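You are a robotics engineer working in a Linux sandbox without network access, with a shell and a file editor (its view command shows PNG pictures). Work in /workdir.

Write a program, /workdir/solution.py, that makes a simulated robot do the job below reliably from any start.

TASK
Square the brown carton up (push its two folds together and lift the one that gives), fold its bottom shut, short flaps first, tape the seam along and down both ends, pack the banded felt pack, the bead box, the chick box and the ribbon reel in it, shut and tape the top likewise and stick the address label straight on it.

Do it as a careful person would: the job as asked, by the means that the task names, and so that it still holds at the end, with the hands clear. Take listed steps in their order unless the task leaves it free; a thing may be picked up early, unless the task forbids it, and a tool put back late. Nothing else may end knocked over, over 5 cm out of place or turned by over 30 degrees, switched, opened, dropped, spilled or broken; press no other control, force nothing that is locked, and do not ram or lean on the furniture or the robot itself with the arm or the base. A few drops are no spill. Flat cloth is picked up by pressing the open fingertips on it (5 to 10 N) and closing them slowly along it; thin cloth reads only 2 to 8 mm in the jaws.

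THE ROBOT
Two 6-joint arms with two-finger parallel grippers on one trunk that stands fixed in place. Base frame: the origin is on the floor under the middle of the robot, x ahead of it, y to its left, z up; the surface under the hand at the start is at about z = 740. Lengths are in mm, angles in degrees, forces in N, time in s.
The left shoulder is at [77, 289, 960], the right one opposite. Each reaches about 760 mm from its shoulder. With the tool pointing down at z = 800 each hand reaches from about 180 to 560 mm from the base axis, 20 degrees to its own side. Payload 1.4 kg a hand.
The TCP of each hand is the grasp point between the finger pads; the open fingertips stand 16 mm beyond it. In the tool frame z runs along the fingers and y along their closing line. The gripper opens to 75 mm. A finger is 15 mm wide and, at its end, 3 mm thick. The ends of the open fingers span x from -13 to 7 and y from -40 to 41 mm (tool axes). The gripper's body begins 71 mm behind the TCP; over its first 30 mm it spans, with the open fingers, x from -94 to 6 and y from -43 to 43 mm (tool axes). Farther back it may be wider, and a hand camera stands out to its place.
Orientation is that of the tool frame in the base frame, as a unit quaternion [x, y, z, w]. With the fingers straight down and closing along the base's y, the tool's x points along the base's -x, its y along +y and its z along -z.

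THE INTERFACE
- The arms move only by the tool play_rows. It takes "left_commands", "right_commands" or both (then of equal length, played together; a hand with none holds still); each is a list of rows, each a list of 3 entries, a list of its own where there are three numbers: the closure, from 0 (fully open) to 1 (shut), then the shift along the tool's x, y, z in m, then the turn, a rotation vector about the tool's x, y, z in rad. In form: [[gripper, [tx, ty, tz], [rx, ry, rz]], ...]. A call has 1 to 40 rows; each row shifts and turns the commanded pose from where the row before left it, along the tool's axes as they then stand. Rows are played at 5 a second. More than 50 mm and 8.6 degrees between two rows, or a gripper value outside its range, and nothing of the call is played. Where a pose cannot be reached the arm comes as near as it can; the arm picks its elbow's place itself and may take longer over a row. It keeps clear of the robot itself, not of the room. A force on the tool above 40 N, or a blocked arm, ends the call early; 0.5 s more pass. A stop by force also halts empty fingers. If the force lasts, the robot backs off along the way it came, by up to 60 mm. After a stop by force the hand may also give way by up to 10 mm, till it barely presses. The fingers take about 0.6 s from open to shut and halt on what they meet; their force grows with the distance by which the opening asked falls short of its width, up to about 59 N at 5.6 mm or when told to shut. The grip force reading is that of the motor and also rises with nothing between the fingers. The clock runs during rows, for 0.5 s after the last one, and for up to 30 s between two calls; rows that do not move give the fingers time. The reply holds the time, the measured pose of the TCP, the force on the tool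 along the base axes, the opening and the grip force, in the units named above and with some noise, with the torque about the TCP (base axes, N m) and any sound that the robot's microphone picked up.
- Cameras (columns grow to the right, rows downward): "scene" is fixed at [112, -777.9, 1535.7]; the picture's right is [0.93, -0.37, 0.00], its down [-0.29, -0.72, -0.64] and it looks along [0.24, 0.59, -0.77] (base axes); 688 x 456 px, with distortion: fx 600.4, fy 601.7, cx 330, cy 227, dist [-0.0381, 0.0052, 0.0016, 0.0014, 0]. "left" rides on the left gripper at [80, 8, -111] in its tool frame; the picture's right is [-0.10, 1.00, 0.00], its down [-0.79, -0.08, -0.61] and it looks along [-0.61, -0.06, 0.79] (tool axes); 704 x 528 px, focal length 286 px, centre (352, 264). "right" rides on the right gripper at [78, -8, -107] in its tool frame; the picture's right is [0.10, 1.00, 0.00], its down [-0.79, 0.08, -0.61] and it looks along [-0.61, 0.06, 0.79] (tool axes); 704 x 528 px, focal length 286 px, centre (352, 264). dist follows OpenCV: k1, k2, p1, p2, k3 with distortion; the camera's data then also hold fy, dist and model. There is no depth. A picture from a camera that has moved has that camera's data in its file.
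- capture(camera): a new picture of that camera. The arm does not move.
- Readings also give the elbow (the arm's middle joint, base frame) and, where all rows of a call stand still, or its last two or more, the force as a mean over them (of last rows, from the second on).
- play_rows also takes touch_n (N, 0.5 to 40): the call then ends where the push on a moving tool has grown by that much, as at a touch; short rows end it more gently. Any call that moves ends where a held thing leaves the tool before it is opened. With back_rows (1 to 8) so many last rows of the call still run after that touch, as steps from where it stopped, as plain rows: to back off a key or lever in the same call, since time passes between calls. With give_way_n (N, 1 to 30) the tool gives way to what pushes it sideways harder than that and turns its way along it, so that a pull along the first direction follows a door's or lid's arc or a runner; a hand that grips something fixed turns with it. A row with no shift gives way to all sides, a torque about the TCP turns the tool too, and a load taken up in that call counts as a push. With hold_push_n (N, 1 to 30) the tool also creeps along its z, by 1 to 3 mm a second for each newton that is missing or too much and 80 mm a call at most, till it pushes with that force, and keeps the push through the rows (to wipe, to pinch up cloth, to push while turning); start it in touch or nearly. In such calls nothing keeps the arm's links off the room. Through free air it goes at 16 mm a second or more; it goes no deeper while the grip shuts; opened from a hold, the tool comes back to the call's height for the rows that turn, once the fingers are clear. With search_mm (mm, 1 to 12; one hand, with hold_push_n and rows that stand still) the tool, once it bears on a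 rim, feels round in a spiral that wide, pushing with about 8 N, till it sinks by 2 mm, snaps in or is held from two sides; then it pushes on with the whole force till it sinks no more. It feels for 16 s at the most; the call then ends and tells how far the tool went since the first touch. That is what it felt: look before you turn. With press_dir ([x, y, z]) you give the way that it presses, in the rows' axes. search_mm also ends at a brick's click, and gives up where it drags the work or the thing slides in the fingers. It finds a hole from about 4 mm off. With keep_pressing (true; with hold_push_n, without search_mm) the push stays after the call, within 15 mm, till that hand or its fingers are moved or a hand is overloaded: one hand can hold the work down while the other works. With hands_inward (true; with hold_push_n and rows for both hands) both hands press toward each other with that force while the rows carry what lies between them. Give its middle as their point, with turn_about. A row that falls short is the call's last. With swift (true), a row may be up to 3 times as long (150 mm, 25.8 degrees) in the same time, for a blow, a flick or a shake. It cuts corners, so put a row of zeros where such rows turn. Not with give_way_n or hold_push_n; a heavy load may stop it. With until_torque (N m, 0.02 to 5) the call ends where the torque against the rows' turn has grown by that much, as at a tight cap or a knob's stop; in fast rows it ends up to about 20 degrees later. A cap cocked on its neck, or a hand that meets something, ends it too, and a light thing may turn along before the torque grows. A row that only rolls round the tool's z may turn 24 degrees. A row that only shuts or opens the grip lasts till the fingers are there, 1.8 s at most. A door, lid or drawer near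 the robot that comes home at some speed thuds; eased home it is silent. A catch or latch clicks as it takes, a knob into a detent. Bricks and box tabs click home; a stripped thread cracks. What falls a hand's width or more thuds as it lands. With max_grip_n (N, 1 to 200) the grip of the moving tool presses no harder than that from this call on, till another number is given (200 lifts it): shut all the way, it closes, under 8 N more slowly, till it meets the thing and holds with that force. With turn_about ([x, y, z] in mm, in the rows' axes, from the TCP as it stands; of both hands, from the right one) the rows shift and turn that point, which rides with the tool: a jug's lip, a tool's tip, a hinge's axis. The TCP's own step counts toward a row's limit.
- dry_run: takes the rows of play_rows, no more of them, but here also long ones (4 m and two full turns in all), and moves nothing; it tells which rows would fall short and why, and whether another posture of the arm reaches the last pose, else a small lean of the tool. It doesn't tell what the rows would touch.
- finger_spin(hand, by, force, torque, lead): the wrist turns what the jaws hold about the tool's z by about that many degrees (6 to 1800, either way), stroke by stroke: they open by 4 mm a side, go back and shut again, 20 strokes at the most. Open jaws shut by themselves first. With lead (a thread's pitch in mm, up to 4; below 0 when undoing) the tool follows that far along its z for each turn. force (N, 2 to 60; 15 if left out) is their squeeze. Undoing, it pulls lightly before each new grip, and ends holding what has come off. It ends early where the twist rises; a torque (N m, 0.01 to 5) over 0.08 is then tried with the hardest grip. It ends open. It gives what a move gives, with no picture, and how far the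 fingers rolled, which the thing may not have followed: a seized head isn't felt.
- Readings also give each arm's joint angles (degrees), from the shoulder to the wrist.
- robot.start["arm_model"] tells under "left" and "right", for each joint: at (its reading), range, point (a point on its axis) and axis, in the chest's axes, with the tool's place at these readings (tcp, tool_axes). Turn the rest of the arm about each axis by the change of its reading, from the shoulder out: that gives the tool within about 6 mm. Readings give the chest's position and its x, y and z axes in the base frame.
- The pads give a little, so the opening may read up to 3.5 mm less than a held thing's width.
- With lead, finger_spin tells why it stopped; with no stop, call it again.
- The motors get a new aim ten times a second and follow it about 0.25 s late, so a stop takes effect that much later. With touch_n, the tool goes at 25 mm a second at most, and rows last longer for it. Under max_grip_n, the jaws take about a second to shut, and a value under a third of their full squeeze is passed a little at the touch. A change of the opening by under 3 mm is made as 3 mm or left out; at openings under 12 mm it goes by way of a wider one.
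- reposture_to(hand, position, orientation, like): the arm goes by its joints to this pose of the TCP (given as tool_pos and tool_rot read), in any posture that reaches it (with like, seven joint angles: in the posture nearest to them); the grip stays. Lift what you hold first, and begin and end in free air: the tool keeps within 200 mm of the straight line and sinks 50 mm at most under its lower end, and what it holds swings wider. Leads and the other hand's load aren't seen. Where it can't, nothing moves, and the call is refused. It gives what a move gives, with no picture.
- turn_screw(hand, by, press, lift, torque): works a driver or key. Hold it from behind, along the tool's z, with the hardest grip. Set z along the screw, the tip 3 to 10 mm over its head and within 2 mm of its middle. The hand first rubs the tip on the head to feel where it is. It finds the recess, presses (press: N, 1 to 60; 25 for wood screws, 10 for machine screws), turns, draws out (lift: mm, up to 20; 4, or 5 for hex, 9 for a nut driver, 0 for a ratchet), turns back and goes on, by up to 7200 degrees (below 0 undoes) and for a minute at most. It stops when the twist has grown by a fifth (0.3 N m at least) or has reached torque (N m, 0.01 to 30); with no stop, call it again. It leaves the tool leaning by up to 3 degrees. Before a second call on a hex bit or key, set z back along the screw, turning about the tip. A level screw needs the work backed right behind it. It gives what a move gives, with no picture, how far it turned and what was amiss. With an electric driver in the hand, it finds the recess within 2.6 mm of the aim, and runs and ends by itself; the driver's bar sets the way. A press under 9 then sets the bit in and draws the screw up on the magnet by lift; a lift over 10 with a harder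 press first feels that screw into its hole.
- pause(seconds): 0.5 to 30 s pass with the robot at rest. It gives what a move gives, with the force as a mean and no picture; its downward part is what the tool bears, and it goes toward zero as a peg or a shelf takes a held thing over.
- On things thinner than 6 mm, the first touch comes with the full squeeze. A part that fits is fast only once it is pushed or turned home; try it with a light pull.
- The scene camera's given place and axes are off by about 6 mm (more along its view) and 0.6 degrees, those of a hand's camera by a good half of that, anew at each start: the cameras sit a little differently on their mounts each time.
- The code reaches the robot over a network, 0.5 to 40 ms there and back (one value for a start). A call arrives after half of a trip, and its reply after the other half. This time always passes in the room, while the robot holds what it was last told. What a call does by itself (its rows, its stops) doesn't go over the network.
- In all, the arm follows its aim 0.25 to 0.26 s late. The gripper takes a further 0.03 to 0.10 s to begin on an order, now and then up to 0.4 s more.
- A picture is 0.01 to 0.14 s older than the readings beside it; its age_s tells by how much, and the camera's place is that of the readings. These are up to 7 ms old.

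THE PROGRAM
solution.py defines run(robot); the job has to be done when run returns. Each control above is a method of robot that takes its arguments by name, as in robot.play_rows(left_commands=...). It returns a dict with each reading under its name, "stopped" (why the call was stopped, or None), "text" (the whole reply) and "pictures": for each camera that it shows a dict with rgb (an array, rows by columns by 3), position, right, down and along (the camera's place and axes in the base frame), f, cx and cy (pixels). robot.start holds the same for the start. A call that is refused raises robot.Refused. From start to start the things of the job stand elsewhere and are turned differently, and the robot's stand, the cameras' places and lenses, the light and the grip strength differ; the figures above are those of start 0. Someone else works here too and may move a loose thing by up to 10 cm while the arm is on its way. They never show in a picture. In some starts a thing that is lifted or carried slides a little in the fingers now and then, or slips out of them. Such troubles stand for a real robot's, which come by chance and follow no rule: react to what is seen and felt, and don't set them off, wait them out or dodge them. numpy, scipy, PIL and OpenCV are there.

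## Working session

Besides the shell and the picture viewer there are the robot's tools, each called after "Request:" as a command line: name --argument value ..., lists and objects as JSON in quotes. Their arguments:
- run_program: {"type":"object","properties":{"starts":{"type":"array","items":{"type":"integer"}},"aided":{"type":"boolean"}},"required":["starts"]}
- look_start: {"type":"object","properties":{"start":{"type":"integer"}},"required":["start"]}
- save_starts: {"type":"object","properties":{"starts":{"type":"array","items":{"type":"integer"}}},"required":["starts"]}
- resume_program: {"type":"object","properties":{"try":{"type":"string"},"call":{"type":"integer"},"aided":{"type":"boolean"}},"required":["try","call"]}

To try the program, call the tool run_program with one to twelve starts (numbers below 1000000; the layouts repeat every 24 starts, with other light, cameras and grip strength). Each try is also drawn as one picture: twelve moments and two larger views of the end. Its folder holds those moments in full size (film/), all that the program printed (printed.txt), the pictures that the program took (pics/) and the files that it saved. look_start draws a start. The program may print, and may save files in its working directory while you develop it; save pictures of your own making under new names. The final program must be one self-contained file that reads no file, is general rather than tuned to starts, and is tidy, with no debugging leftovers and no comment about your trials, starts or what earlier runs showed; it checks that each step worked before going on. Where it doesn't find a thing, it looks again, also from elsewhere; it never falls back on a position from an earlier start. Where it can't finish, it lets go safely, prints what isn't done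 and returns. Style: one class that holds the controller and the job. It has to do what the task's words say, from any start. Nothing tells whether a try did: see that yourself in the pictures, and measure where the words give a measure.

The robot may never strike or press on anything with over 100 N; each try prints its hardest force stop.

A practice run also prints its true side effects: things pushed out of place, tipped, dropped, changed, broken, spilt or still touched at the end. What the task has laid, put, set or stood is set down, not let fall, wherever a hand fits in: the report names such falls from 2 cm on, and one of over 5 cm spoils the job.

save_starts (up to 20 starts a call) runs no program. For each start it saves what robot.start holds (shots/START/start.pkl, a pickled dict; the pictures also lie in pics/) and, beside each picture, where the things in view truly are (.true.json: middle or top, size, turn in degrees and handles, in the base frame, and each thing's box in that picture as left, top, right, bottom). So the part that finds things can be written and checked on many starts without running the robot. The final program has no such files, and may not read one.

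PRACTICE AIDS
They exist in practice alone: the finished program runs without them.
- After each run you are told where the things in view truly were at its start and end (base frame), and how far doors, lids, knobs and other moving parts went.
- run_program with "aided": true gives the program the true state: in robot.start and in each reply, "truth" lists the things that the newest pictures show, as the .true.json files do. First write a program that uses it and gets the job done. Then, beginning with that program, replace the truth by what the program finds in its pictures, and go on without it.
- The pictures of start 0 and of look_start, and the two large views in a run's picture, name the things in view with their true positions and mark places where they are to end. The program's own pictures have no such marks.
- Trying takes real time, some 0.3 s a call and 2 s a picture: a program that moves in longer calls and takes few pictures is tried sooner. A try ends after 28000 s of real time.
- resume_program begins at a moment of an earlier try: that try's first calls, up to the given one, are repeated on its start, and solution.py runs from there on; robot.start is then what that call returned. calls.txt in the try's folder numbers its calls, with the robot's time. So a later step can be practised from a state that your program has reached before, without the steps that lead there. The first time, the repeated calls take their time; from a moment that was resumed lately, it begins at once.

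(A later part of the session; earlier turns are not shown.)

```bash
cd /workdir; cat src/30_control.py
```

```text
class Packer:
    """The controller of both arms, and the job."""

    def __init__(self, robot):
        self.robot = robot
        self.reading = robot.start
        self.random = np.random.default_rng(0)
        self.calibration = {hand: np.zeros(15) for hand in SIDE}
        self.error = dict(self.calibration)
        self.white, self.own, self.places = {}, dict.fromkeys(SIDE, False), {}
        self.box = self.bends = self.corner = self.work = self.gun_home = self.gun_in_hand = self.gun_sight = self.way_back = None
        self.last_seen, self.lost, self.attempt, self.cramped = (None, None), [], 0, False
        self.aim = {hand: self.angles(hand) for hand in SIDE}
        self.sag = {hand: np.zeros(6) for hand in SIDE}
        self.opening = {hand: STROKE for hand in SIDE}
        self.held = dict.fromkeys(SIDE)
        self.load = dict.fromkeys(SIDE, NO_LOAD)
        self.blocks = {"table": (vec(500, 0, TABLE - 100), np.eye(3), vec(900, 1200, 100)),
                       "beam": BEAM, "mast": (vec(-20, 0, 1200), np.eye(3), vec(45, 45, 340))}

    # ------------------------------------------------------------------ kinematics

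    def angles(self, hand):
        """The arm's joint angles as they read now."""
        axes = Rotation.from_quat(self.reading[hand + "_tool_rot"]).as_matrix()
        fine = inverse(hand, np.array(self.reading[hand + "_tool_pos"], float), axes)
        coarse = np.delete(np.array(self.reading[hand + "_joint angles"], float), 2)
        return fine if np.abs(fine - coarse).max() < 1 else coarse

    def pose(self, hand, q=None, point=(0, 0, 0)):
        """Where a point of the tool truly is, and the tool's axes, at these joint readings or now."""
        q = self.angles(hand) if q is None else q
        position, axes = forward(hand, q + offsets(q, self.error[hand]))[:2]
        return position + self.error[hand][6:9] + apply(axes, point), axes

    def solve(self, hand, place, axes, point=(0, 0, 0)):
        """Joint readings that bring a point of the tool to a place."""
        position = place - apply(axes, point) - self.error[hand][6:9]
        q = inverse(hand, position, np.broadcast_to(axes, position.shape + (3,)))
        return q - offsets(q - self.error[hand][:6], self.error[hand])

    def jacobian(self, hand, q, point):
        """The point's motion (m) for a radian of each joint, one joint a row."""
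        position, axes, (shoulder, elbow, wrist, neck), link = forward(hand, q + offsets(q, self.error[hand]))
        place, side, across = position + apply(axes, point), SIDE[hand], link[..., 1]
        joints = ((-side * Z, vec(60, 300 * side, 0)), (across, shoulder), (across, elbow), (across, wrist),
                  (-side * link[..., 0], neck), (-side * axes[..., 2], neck))
        return np.stack([np.cross(axis, place - origin) for axis, origin in joints], -2) / 1000

    def loaded(self, hand, q, force, point):
        """The aim at which the soft arm stands at q while the point pushes with the force."""
        return q + np.degrees(apply(self.jacobian(hand, q, point), force) / STIFFNESS)

    def push(self, hand, point):
        """The force with which a point of the tool pushes, from how far the joints have given way."""
        q = self.angles(hand)
        weight = 1 / vec(6, 6, 6, 1, 1, 1)
        torque = STIFFNESS * np.radians(self.aim[hand] - self.sag[hand] - q)
        return np.linalg.lstsq(weight[:, None] * self.jacobian(hand, q, point), weight * torque, rcond=None)[0]

    # ------------------------------------------------------------------ planning

    def balls(self, hand, q, opening=None):
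        """Centres and radii of the balls that fill the hand, its load and the arm."""
        position, axes, (shoulder, elbow, wrist, neck), link = forward(hand, q + offsets(q, self.error[hand]))
        local = np.vstack([hand_balls(self.opening[hand] if opening is None else opening), self.load[hand]])
        arm = [neck + link @ vec(-63, 0, 0), neck + link @ vec(-55, 0, -45), wrist]
        arm += [wrist + (elbow - wrist) * share for share in (0.2, 0.4, 0.6, 0.8, 1)]
        arm += [elbow + (shoulder - elbow) * share for share in (0.25, 0.5)]
        centres = np.concatenate([position[..., None, :] + local[:, :3] @ np.swapaxes(axes, -1, -2),
                                  np.stack(arm, -2)], -2)
        return centres + self.error[hand][6:9], np.r_[local[:, 3], 36, 32, 42, [38] * 5, 40, 40]

    def clearance(self, hand, q, blocks, opening=None, touching=False):
        """The least gap to the blocks and to the robot; if the fingertips touch, the load may, and less counts as much near them.

        The robot keeps its hands off its beam as if they were open.
        """
        centres, radii = self.balls(hand, q, opening)
        gaps = block_gaps(centres, blocks) - radii
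        if touching:
            behind = 16 - hand_balls(0)[:, 2]
            fingers = gaps[..., :len(behind)]
            fingers[...] = np.where(behind < 5, 25, fingers * np.maximum(50 / behind, 1))
            gaps[..., len(behind):-10] = 25
        elbow, middle = centres[..., -3:-2, :], centres[..., -1:, :]
        upper_arm = elbow + (middle - elbow) * vec(0.8, 1.2, 1.6, 2, 2)[:, None] - times((0, 0, 0, 0, 55), Z)
        tips = self.pose(hand, q[..., None, :], OPEN_TIPS)[0]
        other_shoulder = vec(60, -300 * SIDE[hand], 0) + times((905, 960, 1015), Z)
        return np.min([gaps.min(-1), block_gaps(tips, [BEAM]).min(-1) - 5,
                       ball_gaps((centres[..., :-8, :], radii[:-8]), (upper_arm, np.full(5, 55))),
                       ball_gaps((centres, radii), (other_shoulder, np.full(3, 85)))], 0)

    def arms_gap(self, hand, q, other_q, opening=None, other_opening=None):
        return ball_gaps(self.balls(hand, q, opening), self.balls(OTHER[hand], other_q, other_opening))

    def surroundings(self, *without):
        return [block for name, block in self.blocks.items() if not name.startswith(without)]

    def within_reach(self, *without):
        """The surroundings for a hand that has to go as far out as it can; what stands at the back leans away from it."""
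        centre, axes, half = self.blocks["back"]
        return self.surroundings("back", *without) + [(centre + 70 * X, axes, half)]

    def forget(self, *names):
        self.blocks = {name: block for name, block in self.blocks.items() if not name.startswith(names)}

    def plan(self, hand, knots, point, opening, beside=None, rigid=False, touching=False):
        """The best way through knots, each of which offers many poses for a point of the tool.

        A knot is a dict of place, axes, blocks and, if need be, force and dislike. A rigid way takes the same one
        of the poses at every knot. The other arm stands at beside, or goes through it knot by knot.
        """
        found = []
        for knot in knots:
            q = self.solve(hand, knot["place"], knot["axes"], point).reshape(-1, 6)
            room = np.minimum(margin(q), margin(self.loaded(hand, q, knot.get("force", 0 * Z), point)))
            found.append((q, np.where(room > 1.5, np.maximum(14 - room, 0) ** 2 / 25 + knot.get("dislike", 0), np.inf)))
        able = np.isfinite(sum(cost for _, cost in found)) if rigid else True
        total, trail = None, []
        for number, (knot, (q, cost)) in enumerate(zip(knots, found)):
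            index = np.flatnonzero(able & np.isfinite(cost))
            gap = self.clearance(hand, q[index], knot["blocks"], opening, touching)
            index, cost = index[gap > 0], (cost[index] + np.maximum(22 - gap, 0) ** 3 / 700)[gap > 0]
            if beside is not None:
                other = beside["q"][number] if isinstance(beside, dict) else beside
                gap = self.arms_gap(hand, q[index], other, opening, beside["opening"] if isinstance(beside, dict) else None)
                index, cost = index[gap > ARMS_APART], (cost + np.maximum(55 - gap, 0) ** 2 / 150)[gap > ARMS_APART]
            if not len(index):
                return None
            before = np.zeros(len(index), int)
            if total is not None:
                last, last_q = trail[-1][:2]
                a, b = q[index], last_q
                step = ((a * a).sum(1)[:, None] + (b * b).sum(1) - 2 * a @ b.T) / 300
                step = np.where(index[:, None] == last, step, np.inf if rigid else step + step ** 2 / 8 + 0.3) + total
                before, cost = step.argmin(1), cost + step.min(1)
            total = cost
            trail.append((index, q[index], before))
            if rigid:
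                able = np.isin(np.arange(len(q)), index)
        choice, indices, way = total.argmin(), [], []
        for index, q, before in trail[::-1]:
            indices, way, choice = [index[choice]] + indices, [q[choice]] + way, before[choice]
        force = np.array([knot.get("force", 0 * Z) for knot in knots])
        return dict(q=np.array(way), aims=self.loaded(hand, np.array(way), force, point), index=indices[0],
                    cost=total.min(), opening=opening)

    def plan_one(self, hand, what, knots, point, opening, **manner):
        way = self.plan(hand, knots, point, opening, self.angles(OTHER[hand]), **manner)
        if way is None:
            raise NoWay(f"the {hand} hand finds no way to {what}")
        return way

    def plan_both(self, what, tasks):
        """Ways for both hands that keep clear of each other; a task holds the arguments of plan."""
        pairs = []
        for hand in SIDE:
            first = self.plan(hand, **tasks[hand])
            second = first and self.plan(OTHER[hand], beside=first, **tasks[OTHER[hand]])
            if second:
                pairs.append({hand: first, OTHER[hand]: second})
        if not pairs:
            raise NoWay(f"the hands find no way to {what}")
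        return min(pairs, key=lambda pair: sum(way["cost"] for way in pair.values()))

    def route(self, hand, goal, other_q, blocks, opening):
        """Knots of a way through free air from where the arm is to the goal, or None."""

        def gaps(q):
            return np.minimum(self.clearance(hand, q, blocks, opening), self.arms_gap(hand, q, other_q, opening) - ARMS_APART + 15)

        def way_out(q):
            position, axes = self.pose(hand, q)
            ends = self.solve(hand, position + 55 * np.vstack([-axes[:, 2], Z, unit(self.random.normal(size=(60, 3)))]), axes)
            room = np.minimum(gaps(q + (ends - q) * vec(0.15, 0.3, 0.5, 1)[:, None, None]), 40).sum(0)
            return ends[np.argmax(np.where(margin(ends) > min(3, margin(q)), room, -np.inf))] if gaps(q) < 28 else q

        def rate(vias):
            knots = np.concatenate([np.broadcast_to(first, (len(vias), 1, 6)), vias, np.broadcast_to(last, (len(vias), 1, 6))], 1)
            legs = np.diff(knots, axis=1)
            gap = gaps(knots[:, :-1, None] + legs[:, :, None] * np.linspace(0, 1, 10, endpoint=False)[:, None])
            length = np.linalg.norm(legs * vec(2, 2, 1.5, 1, 1, 0.7), axis=-1)
            crowding = (np.maximum(35 - gap, 0) ** 2).mean(2) * (length + 3) / 150
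            return (length + crowding).sum(1) + 30 * np.maximum(least + 8 - gap.min((1, 2)), 0)

        start = self.angles(hand)
        if gaps(blend([start, goal], np.linspace(0, 1, 60))).min() > min(28, gaps(np.array([start, goal])).min() - 1):
            return np.array([goal])
        first, last = way_out(start), way_out(goal)
        least = min(10, gaps(np.array([first, last])).min() - 8)
        for attempt in range(6):
            vias = blend([first, last], vec(0.25, 0.5, 0.75))
            for spread in (22 + 8 * attempt, 20, 14, 14, 9, 9, 6, 6, 4):
                noise = self.random.normal(size=(32, 3, 6)) * 0.6 + self.random.normal(size=(32, 1, 6)) * 0.8
                noise *= self.random.random((32, 3, 1)) * (self.random.random((32, 1, 6)) < 0.7)
                trials = np.clip(np.vstack([[vias], vias + spread * noise]), LOWEST + 5, HIGHEST - 5)
                vias = trials[rate(trials).argmin()]
            knots = np.vstack([first, vias, last])
            if gaps(blend(knots, np.linspace(0, 4, 150))).min() > least:
                return np.vstack([knots, goal])
        return None

    # ------------------------------------------------------------------ moving

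    def call(self, name, **arguments):
        reply = getattr(self.robot, name)(**arguments)
        self.reading = {**self.reading, "heard": None, **reply}
        return reply

    def play(self, ways, openings=None, mm=10.0, deg=3.0, **manner):
        """Take the arms' aims through knots, knot by knot together; tells whether they got through."""
        for hand in ways:
            self.opening[hand] = (openings or {}).get(hand, self.opening[hand])
        knots = {hand: np.vstack([self.aim[hand], way]) for hand, way in ways.items()}
        count = max(len(way) for way in knots.values()) - 1
        fine = np.linspace(0, count, 24 * count + 1)
        effort = np.full(len(fine) - 1, 1e-4)
        for hand, way in knots.items():
            q = blend(way, fine * (len(way) - 1) / count)
            position, axes = forward(hand, q)[:2]
            effort = np.max([effort, np.linalg.norm(np.diff(position, axis=0), axis=1) / mm,
                             angle_between(axes[1:], axes[:-1]) / deg, np.abs(np.diff(q, axis=0)).max(1) / 10], 0)
        effort = np.r_[0, np.cumsum(effort)]
        steps = np.interp(np.linspace(0, effort[-1], int(np.ceil(effort[-1])) + 1), effort, fine)
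        first = 0
        while first < len(steps) - 1:
            commands, ends = {}, {}
            for hand, way in knots.items():
                q = np.vstack([self.aim[hand], blend(way, steps[first + 1:first + 41] * (len(way) - 1) / count)])
                commands[hand + "_commands"], ends[hand] = self.rows(hand, q), q[-1]
            reading = self.call("play_rows", **commands, **manner)
            if not reading["stopped"] and not any("out of reach" in key for key in reading):
                self.aim.update(ends)
                first += 40
                continue
            self.aim = {hand: self.angles(hand) for hand in SIDE}
            self.set_commands()
            slip = re.search(r"row (\d+) \((\w+) hand\): the held thing left", reading["stopped"] or "")
            if not slip or self.held.get(slip.group(2)):
                if slip:
                    name = self.lose(slip.group(2))
                    self.lost += [name] * (name in self.places)
                    raise Trouble(f"the {name} has slipped out of the fingers")
                return False
            first += int(slip.group(1)) - 1
        return True

    def rest(self, hand, q):
        """The aims at which an arm stands at these joint angles without pushing."""
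        if self.held[hand] and self.held[hand][0] == "gun":
            point, held = self.gun_in_hand
            return within_ranges(self.loaded(hand, q, GUN_WEIGHT * Z, point + held @ GUN_MASS))
        return within_ranges(q + self.sag[hand])

    def set_commands(self):
        """Rows count from the commanded pose, which isn't known after a stop: command both arms to stay where they are."""
        for hand in SIDE:
            aim = self.rest(hand, self.angles(hand))
            position, axes = forward(hand, aim)[:2]
            with suppress(self.robot.Refused):
                reading = self.call("reposture_to", hand=hand, position=position.tolist(), like=np.insert(aim, 2, 0).tolist(),
                                    orientation=Rotation.from_matrix(axes).as_quat().tolist())
                self.aim[hand] = self.angles(hand) if reading["stopped"] else aim

    def rows(self, hand, q):
        """Rows of play_rows that lead through these joint angles."""
        position, axes = forward(hand, q)[:2]
        back = np.swapaxes(axes[:-1], 1, 2)
        shifts = apply(back, np.diff(position, axis=0)) / 1000
        turns = Rotation.from_matrix(back @ axes[1:]).as_rotvec()
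        closure = float(1 - self.opening[hand] / STROKE)
        return [[closure, s.tolist(), t.tolist()] for s, t in zip(shifts, turns)]

    def hold(self, hand, name, grip=None, load=NO_LOAD):
        """Note what a hand has taken; the grip is the thing's pose in the tool's frame, the load its balls."""
        self.held[hand], self.load[hand] = (name, grip), load
        self.forget(name)

    def lose(self, hand):
        """Note that a hand is empty again and tell what it held, which counts as being where it was till it has been seen."""
        name, _ = self.held[hand] or (None, None)
        self.held[hand], self.load[hand] = None, NO_LOAD
        if name in self.places:
            self.note(name, self.places[name])
        return name

    def let_go(self, hand, opening):
        self.lose(hand)
        self.jaws(hand, opening, max_grip_n=200)

    def jaws(self, hand, opening, **manner):
        """Open or shut the jaws and tell how wide they stand."""
        self.opening[hand] = opening
        row = [float(1 - opening / STROKE), [0, 0, 0], [0, 0, 0]]
        return self.call("play_rows", **{hand + "_commands": [row] * 2}, **manner)[hand + "_grip_width"]

    def travel(self, goals, openings=None, blocks=None, mm=40.0, deg=7.5):
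        """Take one arm or both through free air to new joint angles."""
        blocks = blocks or self.surroundings()
        openings = {hand: (openings or {}).get(hand, self.opening[hand]) for hand in goals}
        widest = {hand: max(openings[hand], self.opening[hand]) for hand in goals}
        for order in (list(goals), list(goals)[::-1])[:len(goals)]:
            places, ways = {hand: self.angles(hand) for hand in SIDE}, {}
            for hand in order:
                ways[hand] = self.route(hand, goals[hand], places[OTHER[hand]], blocks, widest[hand])
                places[hand] = goals[hand]
            if all(way is not None for way in ways.values()):
                break
        else:
            raise NoWay("there is no free way for the arms")
        moves = [{hand: way} for hand, way in ways.items()]
        if len(ways) == 2:
            both = [blend(np.vstack([self.aim[hand], ways[hand]]), np.linspace(0, len(ways[hand]), 40)) for hand in SIDE]
            if self.arms_gap("left", *both, widest["left"], widest["right"]).min() > ARMS_APART:
                moves = [ways]
        for move in moves:
            if not self.play(move, openings, mm, deg):
                raise Trouble("an arm was stopped on its way")

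    def lift_off(self, hand, shift):
        position, axes = self.pose(hand)
        self.play({hand: self.solve(hand, position + np.array([10 * Z, shift]), axes) + self.sag[hand]}, mm=15)

    def draw_back(self, hand):
        """Ease an arm and take it out of what it was at: back along its fingers, then up."""
        position, axes = self.pose(hand)
        way = self.solve(hand, position + np.vstack([0 * Z, 25 * (Z - axes[:, 2]) + times(range(0, 200, 25), Z)]), axes)
        clear = self.clearance(hand, way, self.surroundings()) > 25
        last = np.argmax(np.r_[clear[:-1] | (margin(way[1:]) < 2), True])
        self.play({hand: self.rest(hand, way[:last + 1])}, mm=15)

    def park(self, *hands):
        goals = {hand: PARKED for hand in hands if np.abs(self.aim[hand] - PARKED).max() > 2}
        if goals:
            self.travel(goals)

    def arrive(self, ways, blocks=None):
        """Travel to the first knots of planned ways and learn how far the arms sag there."""
        self.travel({hand: way["q"][0] + self.sag[hand] for hand, way in ways.items()},
                    {hand: way["opening"] for hand, way in ways.items()}, blocks)
        for hand in ways:
            self.sag[hand] += 0.7 * (self.aim[hand] - self.angles(hand) - self.sag[hand])

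    def best_hand(self, planner):
        """The cheaper of the two hands' ways."""
        ways = {hand: planner(hand) for hand in SIDE}
        hand = min(SIDE, key=lambda hand: ways[hand]["cost"] if ways[hand] else np.inf)
        return {hand: ways[hand]}

    def begin(self, name, planner):
        ways = planner()
        if not all(ways.values()):
            raise NoWay(f"the hands find no way to the {name}")
        self.park(*[hand for hand in SIDE if hand not in ways and not self.held[hand]])
        self.arrive(ways)
        return ways

    def approach(self, name, planner):
        """Go to the start of ways to a thing and look at it from there; tells the ways for where it is then."""
        ways = self.begin(name, planner)
        for _ in range(4):
            before = self.corners(name)
            if not self.glance(name, ways):
                if "carton" in name:
                    raise Trouble("the carton isn't where it was")
                self.locate(name)
            elif name == "carton":
                return ways
            ways = self.begin(name, planner)
            if np.linalg.norm(self.corners(name) - before, axis=1).max() < 15:
                return ways
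        raise Trouble(f"the {name} doesn't stay put")

    def settle(self, hand, q, mm=12.0, deg=4.0):
        """Go to joint angles and make up once for how far the arm falls short of them."""
        for _ in range(2):
            self.play({hand: [q + self.sag[hand]]}, mm=mm, deg=deg)
            self.sag[hand] = self.sag[hand] + 0.8 * (q - self.angles(hand))

    def follow(self, ways, knots, mm=8.0, deg=3.0, trim=None, opening=None):
        """Go through some knots of planned ways, with their forces."""
        aims = {hand: within_ranges(way["aims"][list(knots)] + self.sag[hand] + (trim or {}).get(hand, 0)) for hand, way in ways.items()}
        if not self.play(aims, None if opening is None else dict.fromkeys(ways, opening), mm, deg):
            raise Trouble("an arm was stopped at its work")

    def track(self, ways, knots, trim=None, gain=0.8, most=14.0, within=np.inf, **manner):
        """Follow planned ways knot by knot, making up for forces that differ from the planned ones.

        A knot is tried up to three times, till the fingertips have come within some distance of it.
        """
        trim = trim or {hand: np.zeros(6) for hand in ways}
        for number in knots:
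            for _ in range(3):
                self.follow(ways, [number], trim=trim, **manner)
                for hand, way in ways.items():
                    if np.linalg.norm(self.push(hand, TIP)) < most:
                        trim[hand] = trim[hand] + gain * (way["q"][number] - self.angles(hand))
                if all(np.linalg.norm(self.pose(hand, point=TIP)[0] - self.pose(hand, way["q"][number], TIP)[0]) < within
                       for hand, way in ways.items()):
                    break
        return trim
```

```bash
cd /workdir; cat src/40_square.py src/80_pack.py src/90_job.py
```

```text
    # ------------------------------------------------------------------ squaring the carton

    def squaring(self, flat, steps, heights):
        """Ways on which the fingertips push the two folds together while the right one follows its fold up.

        The hands lean, with the jaws so far open that one fingertip stands on the table while the other is level with
        the fold. A step holds the wall's angle, the push, the right hand's lift, a gap to the folds and a slide.
        """
        origin, (along, away, _) = flat[0], flat[1].T
        deg, push, lift, gap, slide = np.array(steps, float).T
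        low = origin + times(slide - HALF_LENGTH, along) + CARD * Z
        high = low + times(2 * HALF_LENGTH + 2 * HALF_WIDTH * cos(deg), along) + times(2 * HALF_WIDTH * sin(deg), Z)
        diagonal, risen, slope = unit(high - low), np.clip((deg - 20) / 70, 0, 1.3), np.tan(np.radians(GAUGE_LEAN))
        climb = np.clip(deg - 55, 0, 20)
        plans = {"left": (low + times(climb * cos(deg) - gap, along) + times(climb * sin(deg), Z),
                          times(slope + 0.8 * risen, along) + times(0.15 * risen, away),
                          times(push * (diagonal @ along), along) - times(3 * (gap <= 0) * (deg < 50), Z)),
                 "right": (high + times(gap, along), times(0.45 * risen, away) - slope * along,
                           times(lift, Z) - times(push, diagonal))}
        ways = {}
        for hand, (place, lean, force) in plans.items():
            q = self.solve(hand, place + times(heights[hand], Z), frame(lean - Z, -away), GAUGE_TIP[hand])
            ways[hand] = dict(q=q, aims=self.loaded(hand, q, force, GAUGE_TIP[hand]), opening=GAUGE[hand])
        return ways

    def open_up(self):
        """Push the folds together, lift the right one past the square and slide the carton to where it has room."""
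        ways = self.approach("flat carton", lambda: self.squaring(
            on_table(self.places["flat carton"]), [(2, 0, 0, 14, 0)] * 3, dict.fromkeys(SIDE, vec(55, 20, -11))))
        flat = on_table(self.places["flat carton"])
        self.follow(ways, [1, 2], mm=6)
        heights = {hand: self.pose(hand, point=GAUGE_TIP[hand])[0][2] - self.pose(hand, ways[hand]["q"][2], GAUGE_TIP[hand])[0][2] - 11
                   for hand in SIDE}
        steps = [(deg, push * (1 + self.attempt / 10), lift, 0, 0) for deg, push, lift in (
            (2, 0, -3), (2, 3, -3), (2, 6, -2), (2, 12, 0), (2, 18, 1), (5, 18, 1), (9, 18, 1), (13, 17, 1), (20, 15, 1),
            (30, 12, 0), (45, 9, 0), (60, 6, 0))]
        steps += [(deg, 4, 0, 0, share * SLIDE) for deg, share in ((70, 0), (80, 0), (88, 0.5), (96, 1), (105, 1))]
        ways, spans = self.squaring(flat, steps, heights), []
        for knots in (range(5), range(5, 11)):
            self.follow(ways, knots, deg=2.5)
            spans.append(np.linalg.norm(np.subtract(*[self.pose(hand, point=GAUGE_TIP[hand])[0] for hand in SIDE])))
        if spans[1] > spans[0] - 10:
            self.follow(ways, range(9, -1, -1), deg=2.5)
            raise Trouble("the carton stays flat")
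        self.follow(ways, range(11, len(steps)), deg=2.5)
        return flat[0] + SLIDE * flat[1][:, 0], flat[1]

    def overbend(self, flat):
        """The right fingertip bends the walls far past the square, so that they spring back to it."""
        origin, (along, away, _) = flat[0], flat[1].T
        self.lift_off("left", 70 * Z - 90 * along)
        self.park("left")
        deg = vec(112, 120, 127, 133, 137, 128, 120, 112, 104, 96, 88)
        radius = 2 * HALF_WIDTH + np.where(np.arange(11) > 4, 1.2 * np.maximum(125 - deg, 0), 0)
        place = origin + times(HALF_LENGTH + radius * cos(deg), along) + times(CARD + radius * sin(deg), Z)
        q = self.solve("right", place, self.pose("right")[1], GAUGE_TIP["right"])
        force = times(np.where(np.arange(11) > 4, np.clip((deg - 105) / 12, 0, 3), 4), -Z)
        ways = {"right": dict(q=q, aims=self.loaded("right", q, force, GAUGE_TIP["right"]))}
        self.track(ways, [0, 1, 2, 3, 4, 4], gain=0.5, most=7, mm=12)
        self.call("pause", seconds=20)
        self.follow(ways, range(5, 11), mm=18)
        self.lift_off("right", 30 * Z + 60 * along)

    def square(self):
        self.make_room()
        flat = self.open_up()
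        self.overbend(flat)
        self.expect(lying(flat[0][:2], self.places["flat carton"][2] + 180), OPEN, OPEN)
        self.locate("carton")

    # ------------------------------------------------------------------ the goods

    def plan_pick(self, hand, name, place, lean):
        """A way down to a thing, which the jaws take across its width; the hand leans by so much at the most."""
        centre, axes, half = bulk(name, place)[name]
        slanted = lean > 0
        tilt, roll, spin, aside = combinations(np.arange(-lean, lean + 1, 4), range(-20, 21, 10) if slanted else (0,), spins(half),
                                               (-1, 0, 1) if slanted and half[0] > half[1] else (0,))
        tool = axes @ turn(Z, spin) @ DOWN @ turn(Y, tilt) @ turn(X, roll)
        tip = TIP + times(np.where(half[0] > half[1], 9, 2), X)
        depth = np.minimum(13 + np.abs(roll) / 2 + np.abs(tilt) / 10, 2 * half[2] - 5 - np.abs(roll) / 2 - 10 * np.abs(sin(tilt)))
        place = centre + times(half[2] - depth, Z) + times(aside * (half[0] - 17), axes[:, 0])
        knots = [dict(place=place + times(height, unit(Z - tool[:, :, 2])), axes=tool, blocks=self.surroundings(name),
                      dislike=np.abs(tilt) / 6 + np.abs(roll) / 3 + 6 * np.abs(aside)) for height in (80, 40, 0)]
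        return self.plan(hand, knots, tip, min(2 * half[1] + 22, STROKE), PARKED, rigid=True, touching=True)

    def grip_on(self, hand, name, q):
        """The pose that a thing takes in the tool's frame when the jaws shut on it at these joint angles."""
        position, tool = self.pose(hand, q)
        return tool.T @ (self.blocks[name][0] - position) * vec(1, 0, 1), frame(tool[2] * vec(1, 0, 1), X + 0.01 * Z)

    def pick(self, hand, name, lean):
        """Take a thing and lift it."""
        way = self.approach(name, lambda: {hand: self.plan_pick(hand, name, self.places[name], lean)})[hand]
        self.settle(hand, way["q"][1], mm=15)
        self.settle(hand, way["q"][2])
        if self.attempt < 3 and not self.stays(name, hand, way["q"][2]):
            self.follow({hand: way}, [1, 0], mm=20)
            raise Trouble(f"the {name} isn't between the fingers")
        half, (point, held) = GOODS[name], self.grip_on(hand, name, self.angles(hand))
        squeeze, least = (9, 2 * half[1] - 18) if name == "felt pack" else (20, 2 * half[2] - 4)
        if not least < self.jaws(hand, 0, max_grip_n=squeeze) < 2 * half[1] + 4:
            self.let_go(hand, way["opening"])
            self.follow({hand: way}, [1, 0], mm=20)
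            raise Trouble(f"the fingers missed the {name}")
        balls, self.way_back = filled(half), way
        self.hold(hand, name, (point, held), np.column_stack([point + balls[:, :3] @ held.T, balls[:, 3]]))
        self.follow({hand: way}, [1, 0], mm=20)

    def plan_set(self, hand, name, grip, place):
        """A way on which a held thing comes down on the table."""
        (point, held), (centre, axes, half) = grip, bulk(name, place)[name]
        knots = [dict(place=centre + height * Z, axes=axes @ turn(Z, spins(half)) @ held.T, blocks=self.surroundings("table", name))
                 for height in (70, 20, 0)]
        return self.plan(hand, knots, point, 2 * half[1] + 14, PARKED, rigid=True)

    def pickers(self, name, place):
        """The ways of those hands that can take a thing at a place nearly as well as either, the best first."""
        ways = {hand: self.plan_pick(hand, name, place, MOST_LEAN) for hand in SIDE}
        hands = sorted(filter(ways.get, SIDE), key=lambda hand: ways[hand]["cost"])
        return {hand: ways[hand] for hand in hands if ways[hand]["cost"] < ways[hands[0]]["cost"] + 6 + 10 * self.attempt}

    def draw_clear(self, name, takeable):
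        """Press on a thing that the jaws can't get at, and draw it to a place nearby at which they can."""
        others = [footprint(block) for block in self.surroundings("table", "back", name)]
        tools, push = ATTITUDES[ATTITUDES[:, 2, 2] < -cos(55)], 12 if name == "gun" else 5

        def room(place):
            blocks = bulk(name, place).values()
            return min(min(block_gaps(spots(block), others).min(), self.ashore(block) or -99) for block in blocks)

        def planner():
            start = self.places[name]
            centre, _, half = next(iter(bulk(name, start).values()))
            shifts = [length * heading(deg) for length in (60, 100, 140, 180) for deg in (180, 150, 210, 120, 240, 90, 270, 30, 330)]
            for shift in shifts:
                if min(room(start + share * shift) for share in (0.3, 0.6, 1)) > min(room(start), 15) - 2 and takeable(start + 0.7 * shift):
                    knots = [press_knot(centre + share * shift + (half[2] + height) * Z, Z, force, self.within_reach(name), tools)
                             for share, height, force in ((0, 60, 0), (0, 4, 0), (0, 0, push), (0.5, 0, push), (1, 0, push), (0.9, 4, 0), (0.9, 60, 0))]
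                    return self.best_hand(lambda hand: self.plan(hand, knots, TIP, 0, PARKED, touching=True))
            raise NoWay(f"the {name} lies out of reach")

        self.follow(self.approach(name, planner), range(1, 7))
        self.locate(name)

    def move_thing(self, name, places):
        """Take a thing to the first of some places that a hand can bring it to."""
        grips = {hand: self.grip_on(hand, name, way["q"][2]) for hand, way in self.pickers(name, self.places[name]).items()}
        if not grips:
            return self.draw_clear(name, lambda place: self.pickers(name, place))
        for place in places:
            for hand, grip in grips.items():
                if self.plan_set(hand, name, grip, place):
                    self.pick(hand, name, MOST_LEAN)
                    return self.set_down(hand, chain([place], places))
        raise NoWay(f"there is no room for the {name}")

    def set_down(self, hand, places):
        """Set a held thing down at the first of some places that the hand can reach, else where it was taken."""
        name, grip = self.held[hand]
        ways = ((self.plan_set(hand, name, grip, place), place) for place in places)
        way, place = next((pair for pair in ways if pair[0]), (self.way_back, self.places[name]))
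        self.park(OTHER[hand])
        self.arrive({hand: {**way, "opening": 0}})
        self.follow({hand: way}, [1], mm=15)
        self.settle(hand, way["q"][2])
        self.let_go(hand, way["opening"])
        self.note(name, place)
        self.follow({hand: way}, [1, 0], mm=20)

    def plan_stow(self, box, name, grip):
        """A way on which the right hand lowers a thing into the carton.

        The short flaps will sweep both ends of the carton, so the things lie in two stacks across its middle. The
        hand nearly fills the carton; it leans so as to reach the sides.
        """
        (centre, axes), (point, held), half = box, grip, GOODS[name]
        side, out, under = STOWAGE[name]
        floor = TABLE + FLOOR + (2 * GOODS[under][2] if under else 0)
        last = axes @ turn(X, side * 18) @ frame(-Z, -X)
        place = vec(*centre[:2], floor + 3 + np.abs(last[2] @ held) @ half) + axes @ vec(6, side * out, 0) - last @ (point * Z)
        blocks = self.surroundings("carton") + open_carton(box, dict.fromkeys(FLAPS, 0))
        knots = []
        for height in (205, 170, 135, 105, 80, 60, 40, 22, 0):
            pitch, ahead, back, rise = combinations(np.arange(0, height / 5 + 1, 5), np.arange(0, height / 6 + 1, 8),
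                                                    np.linspace(0, min(5 + height / 3, out), 4), (0,) if height else (0, 3, 6, 9, 12))
            knots.append(dict(place=place + times(height + rise, Z) + times(ahead, axes[:, 0]) - times(side * back, axes[:, 1]),
                              axes=axes @ turn(X, side * 18) @ turn(Y, -pitch) @ frame(-Z, -X), blocks=blocks,
                              dislike=rise / 3 + 3 * back * (height == 0)))
        way = self.plan("right", knots, 0 * Z, 2 * half[1] + 7, PARKED)
        return way and {**way, "opening": 0}

    def stow(self):
        name, grip = self.held["right"]
        ways = self.approach("carton", lambda: {"right": self.plan_stow(self.box, name, grip)})
        self.follow(ways, [1, 2], mm=16)
        trim = self.track(ways, range(3, 9), gain=0.5, most=4, mm=12)
        self.let_go("right", 2 * GOODS[name][1] + 7)
        self.forget(name)
        self.follow(ways, range(7, -1, -1), trim=trim, mm=16)

    def handovers(self, name):
        """Places beside the carton from which the right hand can take a thing upright."""
        for y, x, azimuth in zip(*combinations((-40, -70, -10, 20), (400, 370, 430), (-20, -45, 5, 30, -70))):
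            if self.ashore(bulk(name, (x, y, azimuth))[name]) > 10 and self.plan_pick("right", name, (x, y, azimuth), 0):
                yield vec(x, y, azimuth)

    def shows_inside(self, name, view):
        """Whether a thing's colour shows inside the open carton."""
        pixels = np.argwhere(view.mask(name))[:, ::-1]
        origin, axes = view.camera(self.error[view.hand])
        rays = view.rays(pixels) @ axes.T
        rim = origin + times((self.box[0][2] + HALF_HEIGHT - origin[2]) / rays[:, 2], rays)
        return (np.abs((rim - self.box[0]) @ self.box[1]) < OUTSIDE + 5 * Z).all(1).sum() > 120

    def look_inside(self, name):
        self.park("left")
        return self.shows_inside(name, *self.overview(self.box[0] + 20 * Z, ["right"], 0))

    def pack(self, name):
        if self.attempt and self.look_inside(name):
            return self.forget(name)
        self.bring(PACKING[:2], PACKING[2])
        for _ in range(3):
            if not self.plan_pick("right", name, self.places[name], 0):
                self.move_thing(name, chain(self.handovers(name), self.free_places(name, [], WORK)))
        self.pick("right", name, 0)
        self.stow()
        if not (self.shows_inside(name, self.view("right")) or self.look_inside(name)):
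            self.note(name, self.places[name])
            raise Trouble(f"the {name} doesn't show in the carton")

    # ------------------------------------------------------------------ the job

    def look_round(self):
        """Find all things; what stands behind them is kept clear of as a whole."""
        self.blocks.update(things=(vec(500, 0, TABLE + 40), np.eye(3), vec(450, 900, 45)),
                           back=(vec(800, -250, 885), np.eye(3), vec(190, 330, 145)))
        missing = [name for name, score in self.survey(self.tour(5 * self.attempt)).items() if score < FAIR_MATCH - 0.1]
        if missing:
            self.forget(*TURNS, "carton")
            self.places = {}
            raise Trouble(f"the {missing[0]} can't be found")
        self.forget("things")
        self.gun_home = self.places["gun"]
        self.blocks["back"] = vec(self.places["feeder"][0] + 300, -100, 885), np.eye(3), vec(200, 500, 145)

    def put_down(self, hand):
        """Set down what a hand holds."""
        name, _ = self.held[hand]
        if name == "gun":
            self.lay_gun()
        elif name in GOODS:
            self.set_down(hand, self.free_places(name, [], self.places[name]))

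    def recover(self):
        """After trouble: ease the arms, let go of the carton, draw back, put down what is held and look at the carton."""
        self.play({hand: [self.rest(hand, self.angles(hand))] for hand in SIDE})
        for hand in SIDE:
            if self.held[hand] and self.held[hand][0] == "flap":
                self.let_go(hand, 40)
            self.draw_back(hand)
        self.set_commands()
        for hand in SIDE:
            if self.held[hand]:
                with suppress(Trouble):
                    self.put_down(hand)
        while self.lost:
            with suppress(Trouble):
                self.locate(self.lost.pop())
        if self.places:
            self.locate("carton" if self.box else "flat carton")

    def achieve(self, what, step, reached=None):
        """Do a step till it has reached its end; without a test for that, till it goes through."""
        last = None
        for attempt in range(ATTEMPTS):
            if reached and reached():
                return
            self.attempt, self.cramped, last = attempt, isinstance(last, NoWay), None
            try:
                step()
                if not reached:
                    return
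            except Trouble as trouble:
                print(f"Trouble while trying to {what}: {trouble}.")
                last = trouble
                self.recover()
        if not (reached and reached()):
            raise Stuck(f"{ATTEMPTS} attempts to {what} have failed")

    def stands(self):
        return abs(self.box[1][2, 2]) > 0.7

    def steps(self):
        """The job: for each step its words, its action and, unless it checks itself, a test for its end."""

        def shut(end):
            return [(f"fold the {end}'s short flaps", self.fold_short, lambda: min(self.bends[1:3]) > 22),
                    (f"crease the {end}'s short flaps", self.crease_short, None),
                    (f"fold the {end}'s long flaps", self.fold_long, lambda: min(self.bends[3:5]) > 36),
                    (f"tape the {end}", self.seal, None)]

        return [("find the things", self.look_round, None),
                ("turn the tape gun to the hand", self.ready_gun, self.gun_is_handy),
                ("square the carton up", self.square, lambda: self.box is not None),
                ("stand it bottom up", self.stand_bottom_up, self.stands),
                *shut("bottom"),
                ("lay the carton down", self.lay_down, lambda: not self.stands()),
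                ("stand it top up", self.stand_top_up, self.stands),
                *[(f"pack the {name}", lambda name=name: self.pack(name), None) for name in STOWAGE],
                ("choose a place for the packed carton", lambda: self.choose_work(TOP_WORK), None),
                *shut("top"),
                ("put the tape gun back", lambda: self.slide_gun(self.gun_home), lambda: self.gun_lies_at(self.gun_home)),
                ("stick the label on", self.label, None),
                ("take the hands away", lambda: self.park(*SIDE), None)]

    def work_through(self):
        """Do the job; where it can't be finished, let go safely and tell what is left."""
        steps = self.steps()
        try:
            while steps:
                self.achieve(*steps[0])
                steps.pop(0)
            print("The carton is packed, taped and labelled.")
        except (Trouble, Stuck, self.robot.Refused) as trouble:
            print(f"Giving up: {trouble}. Not done: {'; '.join(step[0] for step in steps)}.")
            for last_step in (self.recover, lambda: self.park(*SIDE)):
                with suppress(Trouble, self.robot.Refused):
                    last_step()


def run(robot):
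    Packer(robot).work_through()
```

```bash
cd /workdir; cat ts.py; grep -nE 'stays flat|== step [12] |!!' runs/126_start90/log.txt | head -20; grep -nE 'stays flat|== step [12] ' runs/126_start80/log.txt | head; cat /tmp/m1.out | tail -5
```

```text
"ts.py RUN START a b : gauge tips in the flat carton's frame"
import sys; sys.path.insert(0,'/workdir')
from x3 import *
r,k,a,b=map(int,sys.argv[1:5])
for c in range(a,b+1):
    try: st=load_state(r,c,k)
    except Exception as e: continue
    g=Dev(None,None,at=1); g.__dict__.update(st); rd=g.reading
    if c==a: O,B=on_table(g.places['flat carton']); print(f0(g.places['flat carton']), {h:f1(e[:9]) for h,e in g.error.items()})
    print(c,'%.0f'%rd['t'],*['%s %s F%s w%.1f m%.0f'%(h[0],f1(B.T@(g.pose(h,None,GAUGE_TIP[h])[0]-O)),f0(B.T@g.push(h,GAUGE_TIP[h])),rd[h+'_grip_width'],margin(g.aim[h])) for h in SIDE],'gap %.0f'%g.clearance('left',g.angles('left'),[g.blocks['feeder']]),(rd.get('stopped') or '')[:40])
3: 38  55.9 == step 1 turn the tape gun to the hand cpu 0
10:Trouble while trying to square the carton up: the carton stays flat.
13:Trouble while trying to square the carton up: the carton stays flat.
24:116 212.0 == step 2 square the carton up cpu 12
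51:  !! 240  {'heard': 'snap'}
155:  !! 576  {'heard': 'snap'}
7: 50  79.9 == step 1 turn the tape gun to the hand cpu 1
17:Trouble while trying to square the carton up: the carton stays flat.
25:130 232.8 == step 2 square the carton up cpu 8
```

```bash
cd /workdir; sed -n 1,26p runs/126_start90/log.txt | cut -c1-170; python3 ts.py 126 90 44 108 2>&1 | cut -c1-170 | awk 'NR==1 || $0 !~ /w75/' | head -60
```

```text
 38  55.9 survey flat 0.97 [370 -204 -84]; gun 0.98 [525 -573 24]; feeder 0.80 [538 92 -104]; ribbon 0.90 [306 204 10]; felt 0.98 [354 57 93]; bead 0.75 [213 245 93]; chi
 38  55.9 == step 0 find the things cpu 10
 38  55.9 == step 1 turn the tape gun to the hand cpu 0
 40  67.6    fit felt pack 1 x1 0.97 [354 58 95] d [-0 1 1]
 46  72.4    fit felt pack 1 x1 0.94 [356 58 94] d [1 -0 -0]
 46  72.4 stays felt pack True [0.4 0.3 0.8]
 57  91.0    fit carton 2 x1 0.99 [372 -206 -84] d [2 -2 1]
 62 103.5    fit carton 2 x1 0.98 [353 -147 -91] d [3 -7 -1]
 65 106.2    fit carton 2 x1 0.99 [353 -149 -90] d [-1 -2 1]
Trouble while trying to square the carton up: the carton stays flat.
 78 129.2    fit carton 2 x1 0.99 [349 -142 -91] d [-4 7 -1]
 81 131.8    fit carton 2 x1 0.99 [350 -142 -91] d [1 -0 0]
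Trouble while trying to square the carton up: the carton stays flat.
 94 155.7    fit carton 2 x1 0.99 [349 -139 -93] d [-1 3 -2]
 97 158.3    fit carton 2 x1 0.98 [349 -139 -92] d [0 -0 0]
116 212.0    fit carton 2 x1 0.88 [340 -213 1 3 3 -1 -0 -1 -1 -0 0 -5] d [-7 -9 1]
116 212.0    fit carton 2 x11 0.88 [340 -212 1 4 2 -0 -0 -0 -11 0 0 0] d [-7 -8 1]
116 212.0    fit carton 2 x1 0.27 [341 -63 -90] d [-8 76 3]
116 212.0    fit carton 2 x1 0.23 [524 -233 -182] d [20 -5 -2]
116 212.0    fit carton 2 x1 0.47 [323 -229 -0] d [15 -13 10]
116 212.0    fit carton 2 x1 0.28 [638 -135 -160] d [6 1 0]
116 212.0 BOX [344 -213 819] az89 x[-0.01 -1.00 -0.00]z[1.00 -0.01 -0.00] rw:93
          skew -90
116 212.0 == step 2 square the carton up cpu 12
119 221.5    fit carton 1 x1 0.97 [340 -213 1 3 3 -1 -0 1 -0 -0 -0 -2] d [-0 -0 1]
127 238.9    fit carton 2 x1 0.93 [418 -99 -0 6 0 6 -4 4 3 -1 1 -1] d [-18 10 -0]
[370 -204 -84] {'left': '[-0.1 -0.1 -0.2 -0.2 -1.1 0.8 -1.2 3.3 -0.5]', 'right': '[-0.2 0.9 0.5 1.7 -1.7 1.3 13.8 -1.2 4.0]'}
55 91 l [-82.2 -85.3 59.4] F[2 -1 -1] w0.0 m24 r [225.1 83.4 58.3] F[0 0 0] w0.0 m32 gap 71 
56 91 l [-82.2 -85.3 59.4] F[0 -0 -0] w0.0 m24 r [225.1 83.4 58.3] F[0 0 0] w0.0 m32 gap 71 
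57 91 l [-82.2 -85.3 59.4] F[0 -0 -0] w0.0 m24 r [225.1 83.4 58.3] F[0 0 0] w0.0 m32 gap 71 
58 94 l [-76.2 -88.6 58.1] F[-0 -0 0] w0.0 m24 r [225.4 90.7 59.2] F[0 0 -0] w0.0 m31 gap 69 
59 100 l [-150.0 -98.1 56.8] F[-2 1 2] w0.0 m30 r [169.8 47.5 55.6] F[-1 0 1] w0.0 m39 gap 52 
63 106 l [-177.6 5.8 62.9] F[1 -0 -1] w4.0 m57 r [214.5 -41.5 67.2] F[-1 -0 -2] w16.5 m33 gap 54 
64 106 l [-177.6 5.8 62.9] F[0 -0 -0] w4.0 m57 r [214.5 -41.5 67.2] F[-0 -0 -1] w16.5 m33 gap 54 
65 106 l [-177.6 5.8 62.9] F[0 -0 -0] w4.0 m57 r [214.5 -41.5 67.2] F[-0 -0 -1] w16.5 m33 gap 54 
66 107 l [-180.8 0.2 56.2] F[-0 0 1] w4.0 m58 r [216.1 -39.1 63.1] F[0 -0 0] w16.5 m32 gap 50 
67 110 l [-178.7 0.7 2.7] F[2 -0 -4] w4.0 m68 r [216.5 -38.0 6.4] F[-1 0 -4] w16.5 m43 gap 28 
68 114 l [-152.1 -1.0 9.1] F[15 -2 -2] w5.0 m60 r [193.1 -38.6 8.3] F[-17 1 1] w15.2 m31 gap 35 
69 116 l [-160.7 0.1 9.5] F[9 -1 -4] w5.2 m59 r [177.6 -34.1 98.5] F[-12 2 -1] w15.8 m35 gap 29 
70 122 l [-163.1 0.5 6.3] F[-1 0 -4] w4.8 m66 r [195.3 -41.9 7.2] F[1 0 -3] w16.2 m45 gap 30 
71 123 l [-162.7 0.9 7.6] F[-0 -0 -0] w4.5 m65 r [193.0 -41.2 8.6] F[0 -0 -0] w16.5 m43 gap 30 
72 124 l [-172.9 2.9 52.5] F[-1 0 1] w4.0 m61 r [193.2 -41.4 8.4] F[0 0 -0] w16.5 m43 gap 47 
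73 126 l [-172.9 2.7 52.3] F[-1 0 1] w4.0 m61 r [198.2 -43.8 51.2] F[2 0 3] w16.5 m33 gap 47 
74 126 l [-173.0 2.7 52.1] F[-1 0 1] w4.0 m61 r [198.3 -43.8 51.0] F[2 0 3] w16.5 m33 gap 47 
75 127 l [-173.0 2.7 52.1] F[-0 -0 0] w4.0 m61 r [196.7 -43.8 49.6] F[2 0 4] w16.5 m33 gap 47 
79 132 l [-186.0 0.4 64.4] F[1 -1 -2] w3.5 m58 r [200.6 -47.9 69.6] F[0 -0 -1] w16.5 m34 gap 56 
80 132 l [-186.0 0.4 64.4] F[0 -0 -1] w3.5 m58 r [200.6 -47.9 69.6] F[0 -0 -0] w16.5 m34 gap 56 
81 132 l [-186.0 0.4 64.4] F[0 -0 -1] w3.5 m58 r [200.6 -47.9 69.6] F[0 -0 -0] w16.5 m34 gap 56 
82 133 l [-188.3 -0.0 58.0] F[0 0 -0] w3.5 m58 r [206.0 -45.1 64.7] F[0 -0 0] w16.5 m34 gap 50 
83 136 l [-185.0 4.0 2.2] F[2 -0 -4] w3.5 m68 r [212.0 -43.2 6.7] F[-2 0 -6] w16.2 m45 gap 25 
84 140 l [-156.6 0.9 11.1] F[17 -2 -2] w4.8 m58 r [187.0 -43.6 9.4] F[-18 2 0] w15.0 m32 gap 32 
85 142 l [-165.2 2.5 10.9] F[10 -1 -5] w4.0 m57 r [173.6 -35.3 99.0] F[-12 2 -1] w15.5 m36 gap 26 
86 148 l [-167.4 2.5 7.5] F[-1 0 -4] w3.5 m66 r [190.4 -45.9 7.5] F[1 0 -3] w16.0 m47 gap 27 
87 150 l [-166.6 2.4 9.1] F[-0 0 -1] w3.5 m65 r [189.5 -46.8 8.8] F[0 0 -1] w16.2 m44 gap 27 
88 151 l [-177.9 4.1 52.5] F[-1 0 1] w3.5 m60 r [189.5 -46.8 8.7] F[0 0 -1] w16.2 m44 gap 43 
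89 152 l [-178.3 4.5 52.2] F[-1 -0 2] w3.5 m60 r [199.2 -48.1 49.1] F[2 0 3] w16.5 m33 gap 42 
90 153 l [-177.9 4.8 51.9] F[-1 0 2] w3.5 m60 r [199.5 -47.9 49.2] F[2 0 3] w16.5 m33 gap 42 
91 154 l [-177.9 4.7 52.0] F[-0 0 0] w3.5 m61 r [201.0 -47.6 48.1] F[2 0 3] w16.5 m33 gap 42 
95 158 l [-187.9 5.2 64.5] F[1 -0 -2] w2.8 m56 r [203.0 -53.1 68.8] F[-1 -0 -3] w16.5 m35 gap 53 
96 158 l [-187.9 5.2 64.5] F[0 -0 -1] w2.8 m56 r [203.0 -53.1 68.8] F[-0 -0 -1] w16.5 m35 gap 53 
97 158 l [-187.9 5.2 64.5] F[0 -0 -1] w2.8 m56 r [203.0 -53.1 68.8] F[-0 -0 -1] w16.5 m35 gap 53 
98 159 l [-189.1 3.1 59.3] F[0 -0 -0] w2.8 m57 r [204.1 -51.9 65.8] F[-0 -0 -1] w16.5 m36 gap 49 
99 162 l [-188.8 2.9 1.7] F[2 0 -4] w2.8 m67 r [205.7 -53.6 6.7] F[-2 0 -5] w16.2 m47 gap 23 
100 166 l [-162.3 0.3 5.4] F[18 -3 -1] w1.5 m55 r [184.1 -53.4 8.4] F[-20 3 1] w14.8 m33 gap 29 
101 169 l [-167.3 1.1 4.8] F[8 -1 -2] w1.8 m55 r [147.8 -52.2 105.4] F[-11 3 -3] w15.8 m38 gap 24 
102 174 l [-115.3 -8.5 16.7] F[1 -0 2] w2.8 m50 r [54.4 -31.8 150.6] F[1 -1 -1] w16.5 m35 gap 43 
103 176 l [-203.2 3.3 80.7] F[-4 -0 2] w2.8 m44 r [54.4 -31.9 150.4] F[1 -1 -1] w16.5 m35 gap 49 
104 179 l [-600.2 41.2 294.6] F[-1 -1 2] w2.8 m28 r [54.3 -32.0 150.3] F[1 -1 -1] w16.5 m35 gap 88 
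105 180 l [-600.2 41.2 294.5] F[-1 -1 2] w2.8 m28 r [48.6 -27.3 147.2] F[-0 0 -6] w16.5 m34 gap 88 
106 181 l [-600.3 41.2 294.6] F[-1 -1 2] w2.8 m28 r [27.7 -25.1 137.4] F[1 -1 -5] w16.8 m31 gap 88 
107 182 l [-600.3 41.2 294.6] F[-1 -1 2] w2.8 m28 r [14.2 -25.6 124.4] F[2 -0 -5] w16.5 m29 gap 88 
108 183 l [-600.3 41.2 294.7] F[-1 -1 2] w2.8 m28 r [13.8 -21.3 114.6] F[-3 3 -10] w16.5 m27 gap 88 
```

```bash
cd /workdir; cat /tmp/m1.out | tail -5; cat > /tmp/sqs.py <<'E'
import sys; sys.path.insert(0,'/workdir')
from x3 import *
import re as _re
g=Dev(None,None,at=1)
for d in sorted(glob.glob('/workdir/runs/12[0-9]_start*')+glob.glob('/workdir/runs/115_start*')):
    if not os.path.exists(d+'/log.txt'): continue
    L=open(d+'/log.txt').read()
    m=_re.search(r'^\s*(\d+) +\S+ == step 2',L,_re.M)
    if not m or 'step 1 ' not in L: continue
    prev=None; out=[]; S=[]
    for c in range(38,int(m.group(1))):
        try: S.append(pickle.load(open(d+'/state/%d.pk'%c,'rb')))
        except Exception: pass
    T=[]
    for st in S:
        g.__dict__.update(st)
        if 'flat carton' not in g.places or abs(g.opening['right']-GAUGE['right'])>.1: T.append(None); continue
        O,B=on_table(g.places['flat carton'])
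        T.append({h:(B.T@(g.pose(h,None,GAUGE_TIP[h])[0]-O),B.T@g.push(h,GAUGE_TIP[h]),g.reading[h+'_grip_width']) for h in SIDE})
    for a,b,c in zip(T,T[1:],T[2:]):
        if a and b and c and abs(a['left'][1][0])<6 and b['left'][1][0]>10 and b['right'][0][2]<30:
            sp=lambda t:np.linalg.norm(t['left'][0]-t['right'][0])
            print(d[-11:],'L dz %.1f w %.1f>%.1f Fz %.0f | R dz %.1f w %.1f>%.1f | F %.0f span %.0f -> %.0f'%(b['left'][0][2]-a['left'][0][2],a['left'][2],b['left'][2],b['left'][1][2],b['right'][0][2]-a['right'][0][2],a['right'][2],b['right'][2],b['left'][1][0],sp(b),sp(c)-sp(b)),'FLAT' if sp(c)>sp(b)-10 else '')
E
python3 /tmp/sqs.py
```

```text
4 OK W [ 445. -100.] flat[430 -145 -99] felt[400 -40 -20] chick[400 -40 5] ribbon[400 -40 -20] t 774 cpu 50
126_start73 L dz 2.4 w 3.9>2.3 Fz -2 | R dz 2.2 w 16.6>15.1 | F 16 span 355 -> -18 
126_start74 L dz 2.3 w 3.9>2.5 Fz -2 | R dz 2.3 w 16.5>15.1 | F 16 span 359 -> -16 
126_start75 L dz 3.1 w 3.2>1.9 Fz -1 | R dz 2.2 w 16.2>14.9 | F 15 span 354 -> -19 
126_start80 L dz 9.0 w 3.4>4.5 Fz -3 | R dz 3.2 w 17.1>15.7 | F 16 span 348 -> 5 FLAT
126_start80 L dz 2.6 w 3.4>2.0 Fz -2 | R dz 2.1 w 17.1>15.7 | F 17 span 355 -> -17 
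126_start82 L dz 3.6 w 3.1>1.7 Fz -2 | R dz 2.1 w 16.8>15.4 | F 16 span 355 -> -19 
126_start84 L dz 3.7 w 3.3>1.9 Fz -2 | R dz 3.1 w 16.1>14.5 | F 16 span 354 -> -19 
126_start87 L dz 2.9 w 4.3>2.5 Fz -2 | R dz 3.2 w 16.7>15.2 | F 17 span 352 -> -16 
126_start90 L dz 6.4 w 4.0>5.0 Fz -2 | R dz 1.9 w 16.5>15.2 | F 15 span 347 -> 4 FLAT
126_start90 L dz 8.9 w 3.5>4.8 Fz -2 | R dz 2.7 w 16.2>15.0 | F 17 span 347 -> 6 FLAT
126_start90 L dz 3.7 w 2.8>1.5 Fz -1 | R dz 1.6 w 16.2>14.8 | F 19 span 350 -> -15 
126_start91 L dz 2.0 w 4.6>3.3 Fz -2 | R dz 2.0 w 16.3>15.2 | F 15 span 356 -> -18 
126_start92 L dz 3.3 w 3.0>1.8 Fz -2 | R dz 3.2 w 16.2>15.0 | F 16 span 353 -> -16 
126_start95 L dz 1.7 w 4.6>3.2 Fz -2 | R dz 1.7 w 16.3>15.0 | F 15 span 355 -> -17 
```

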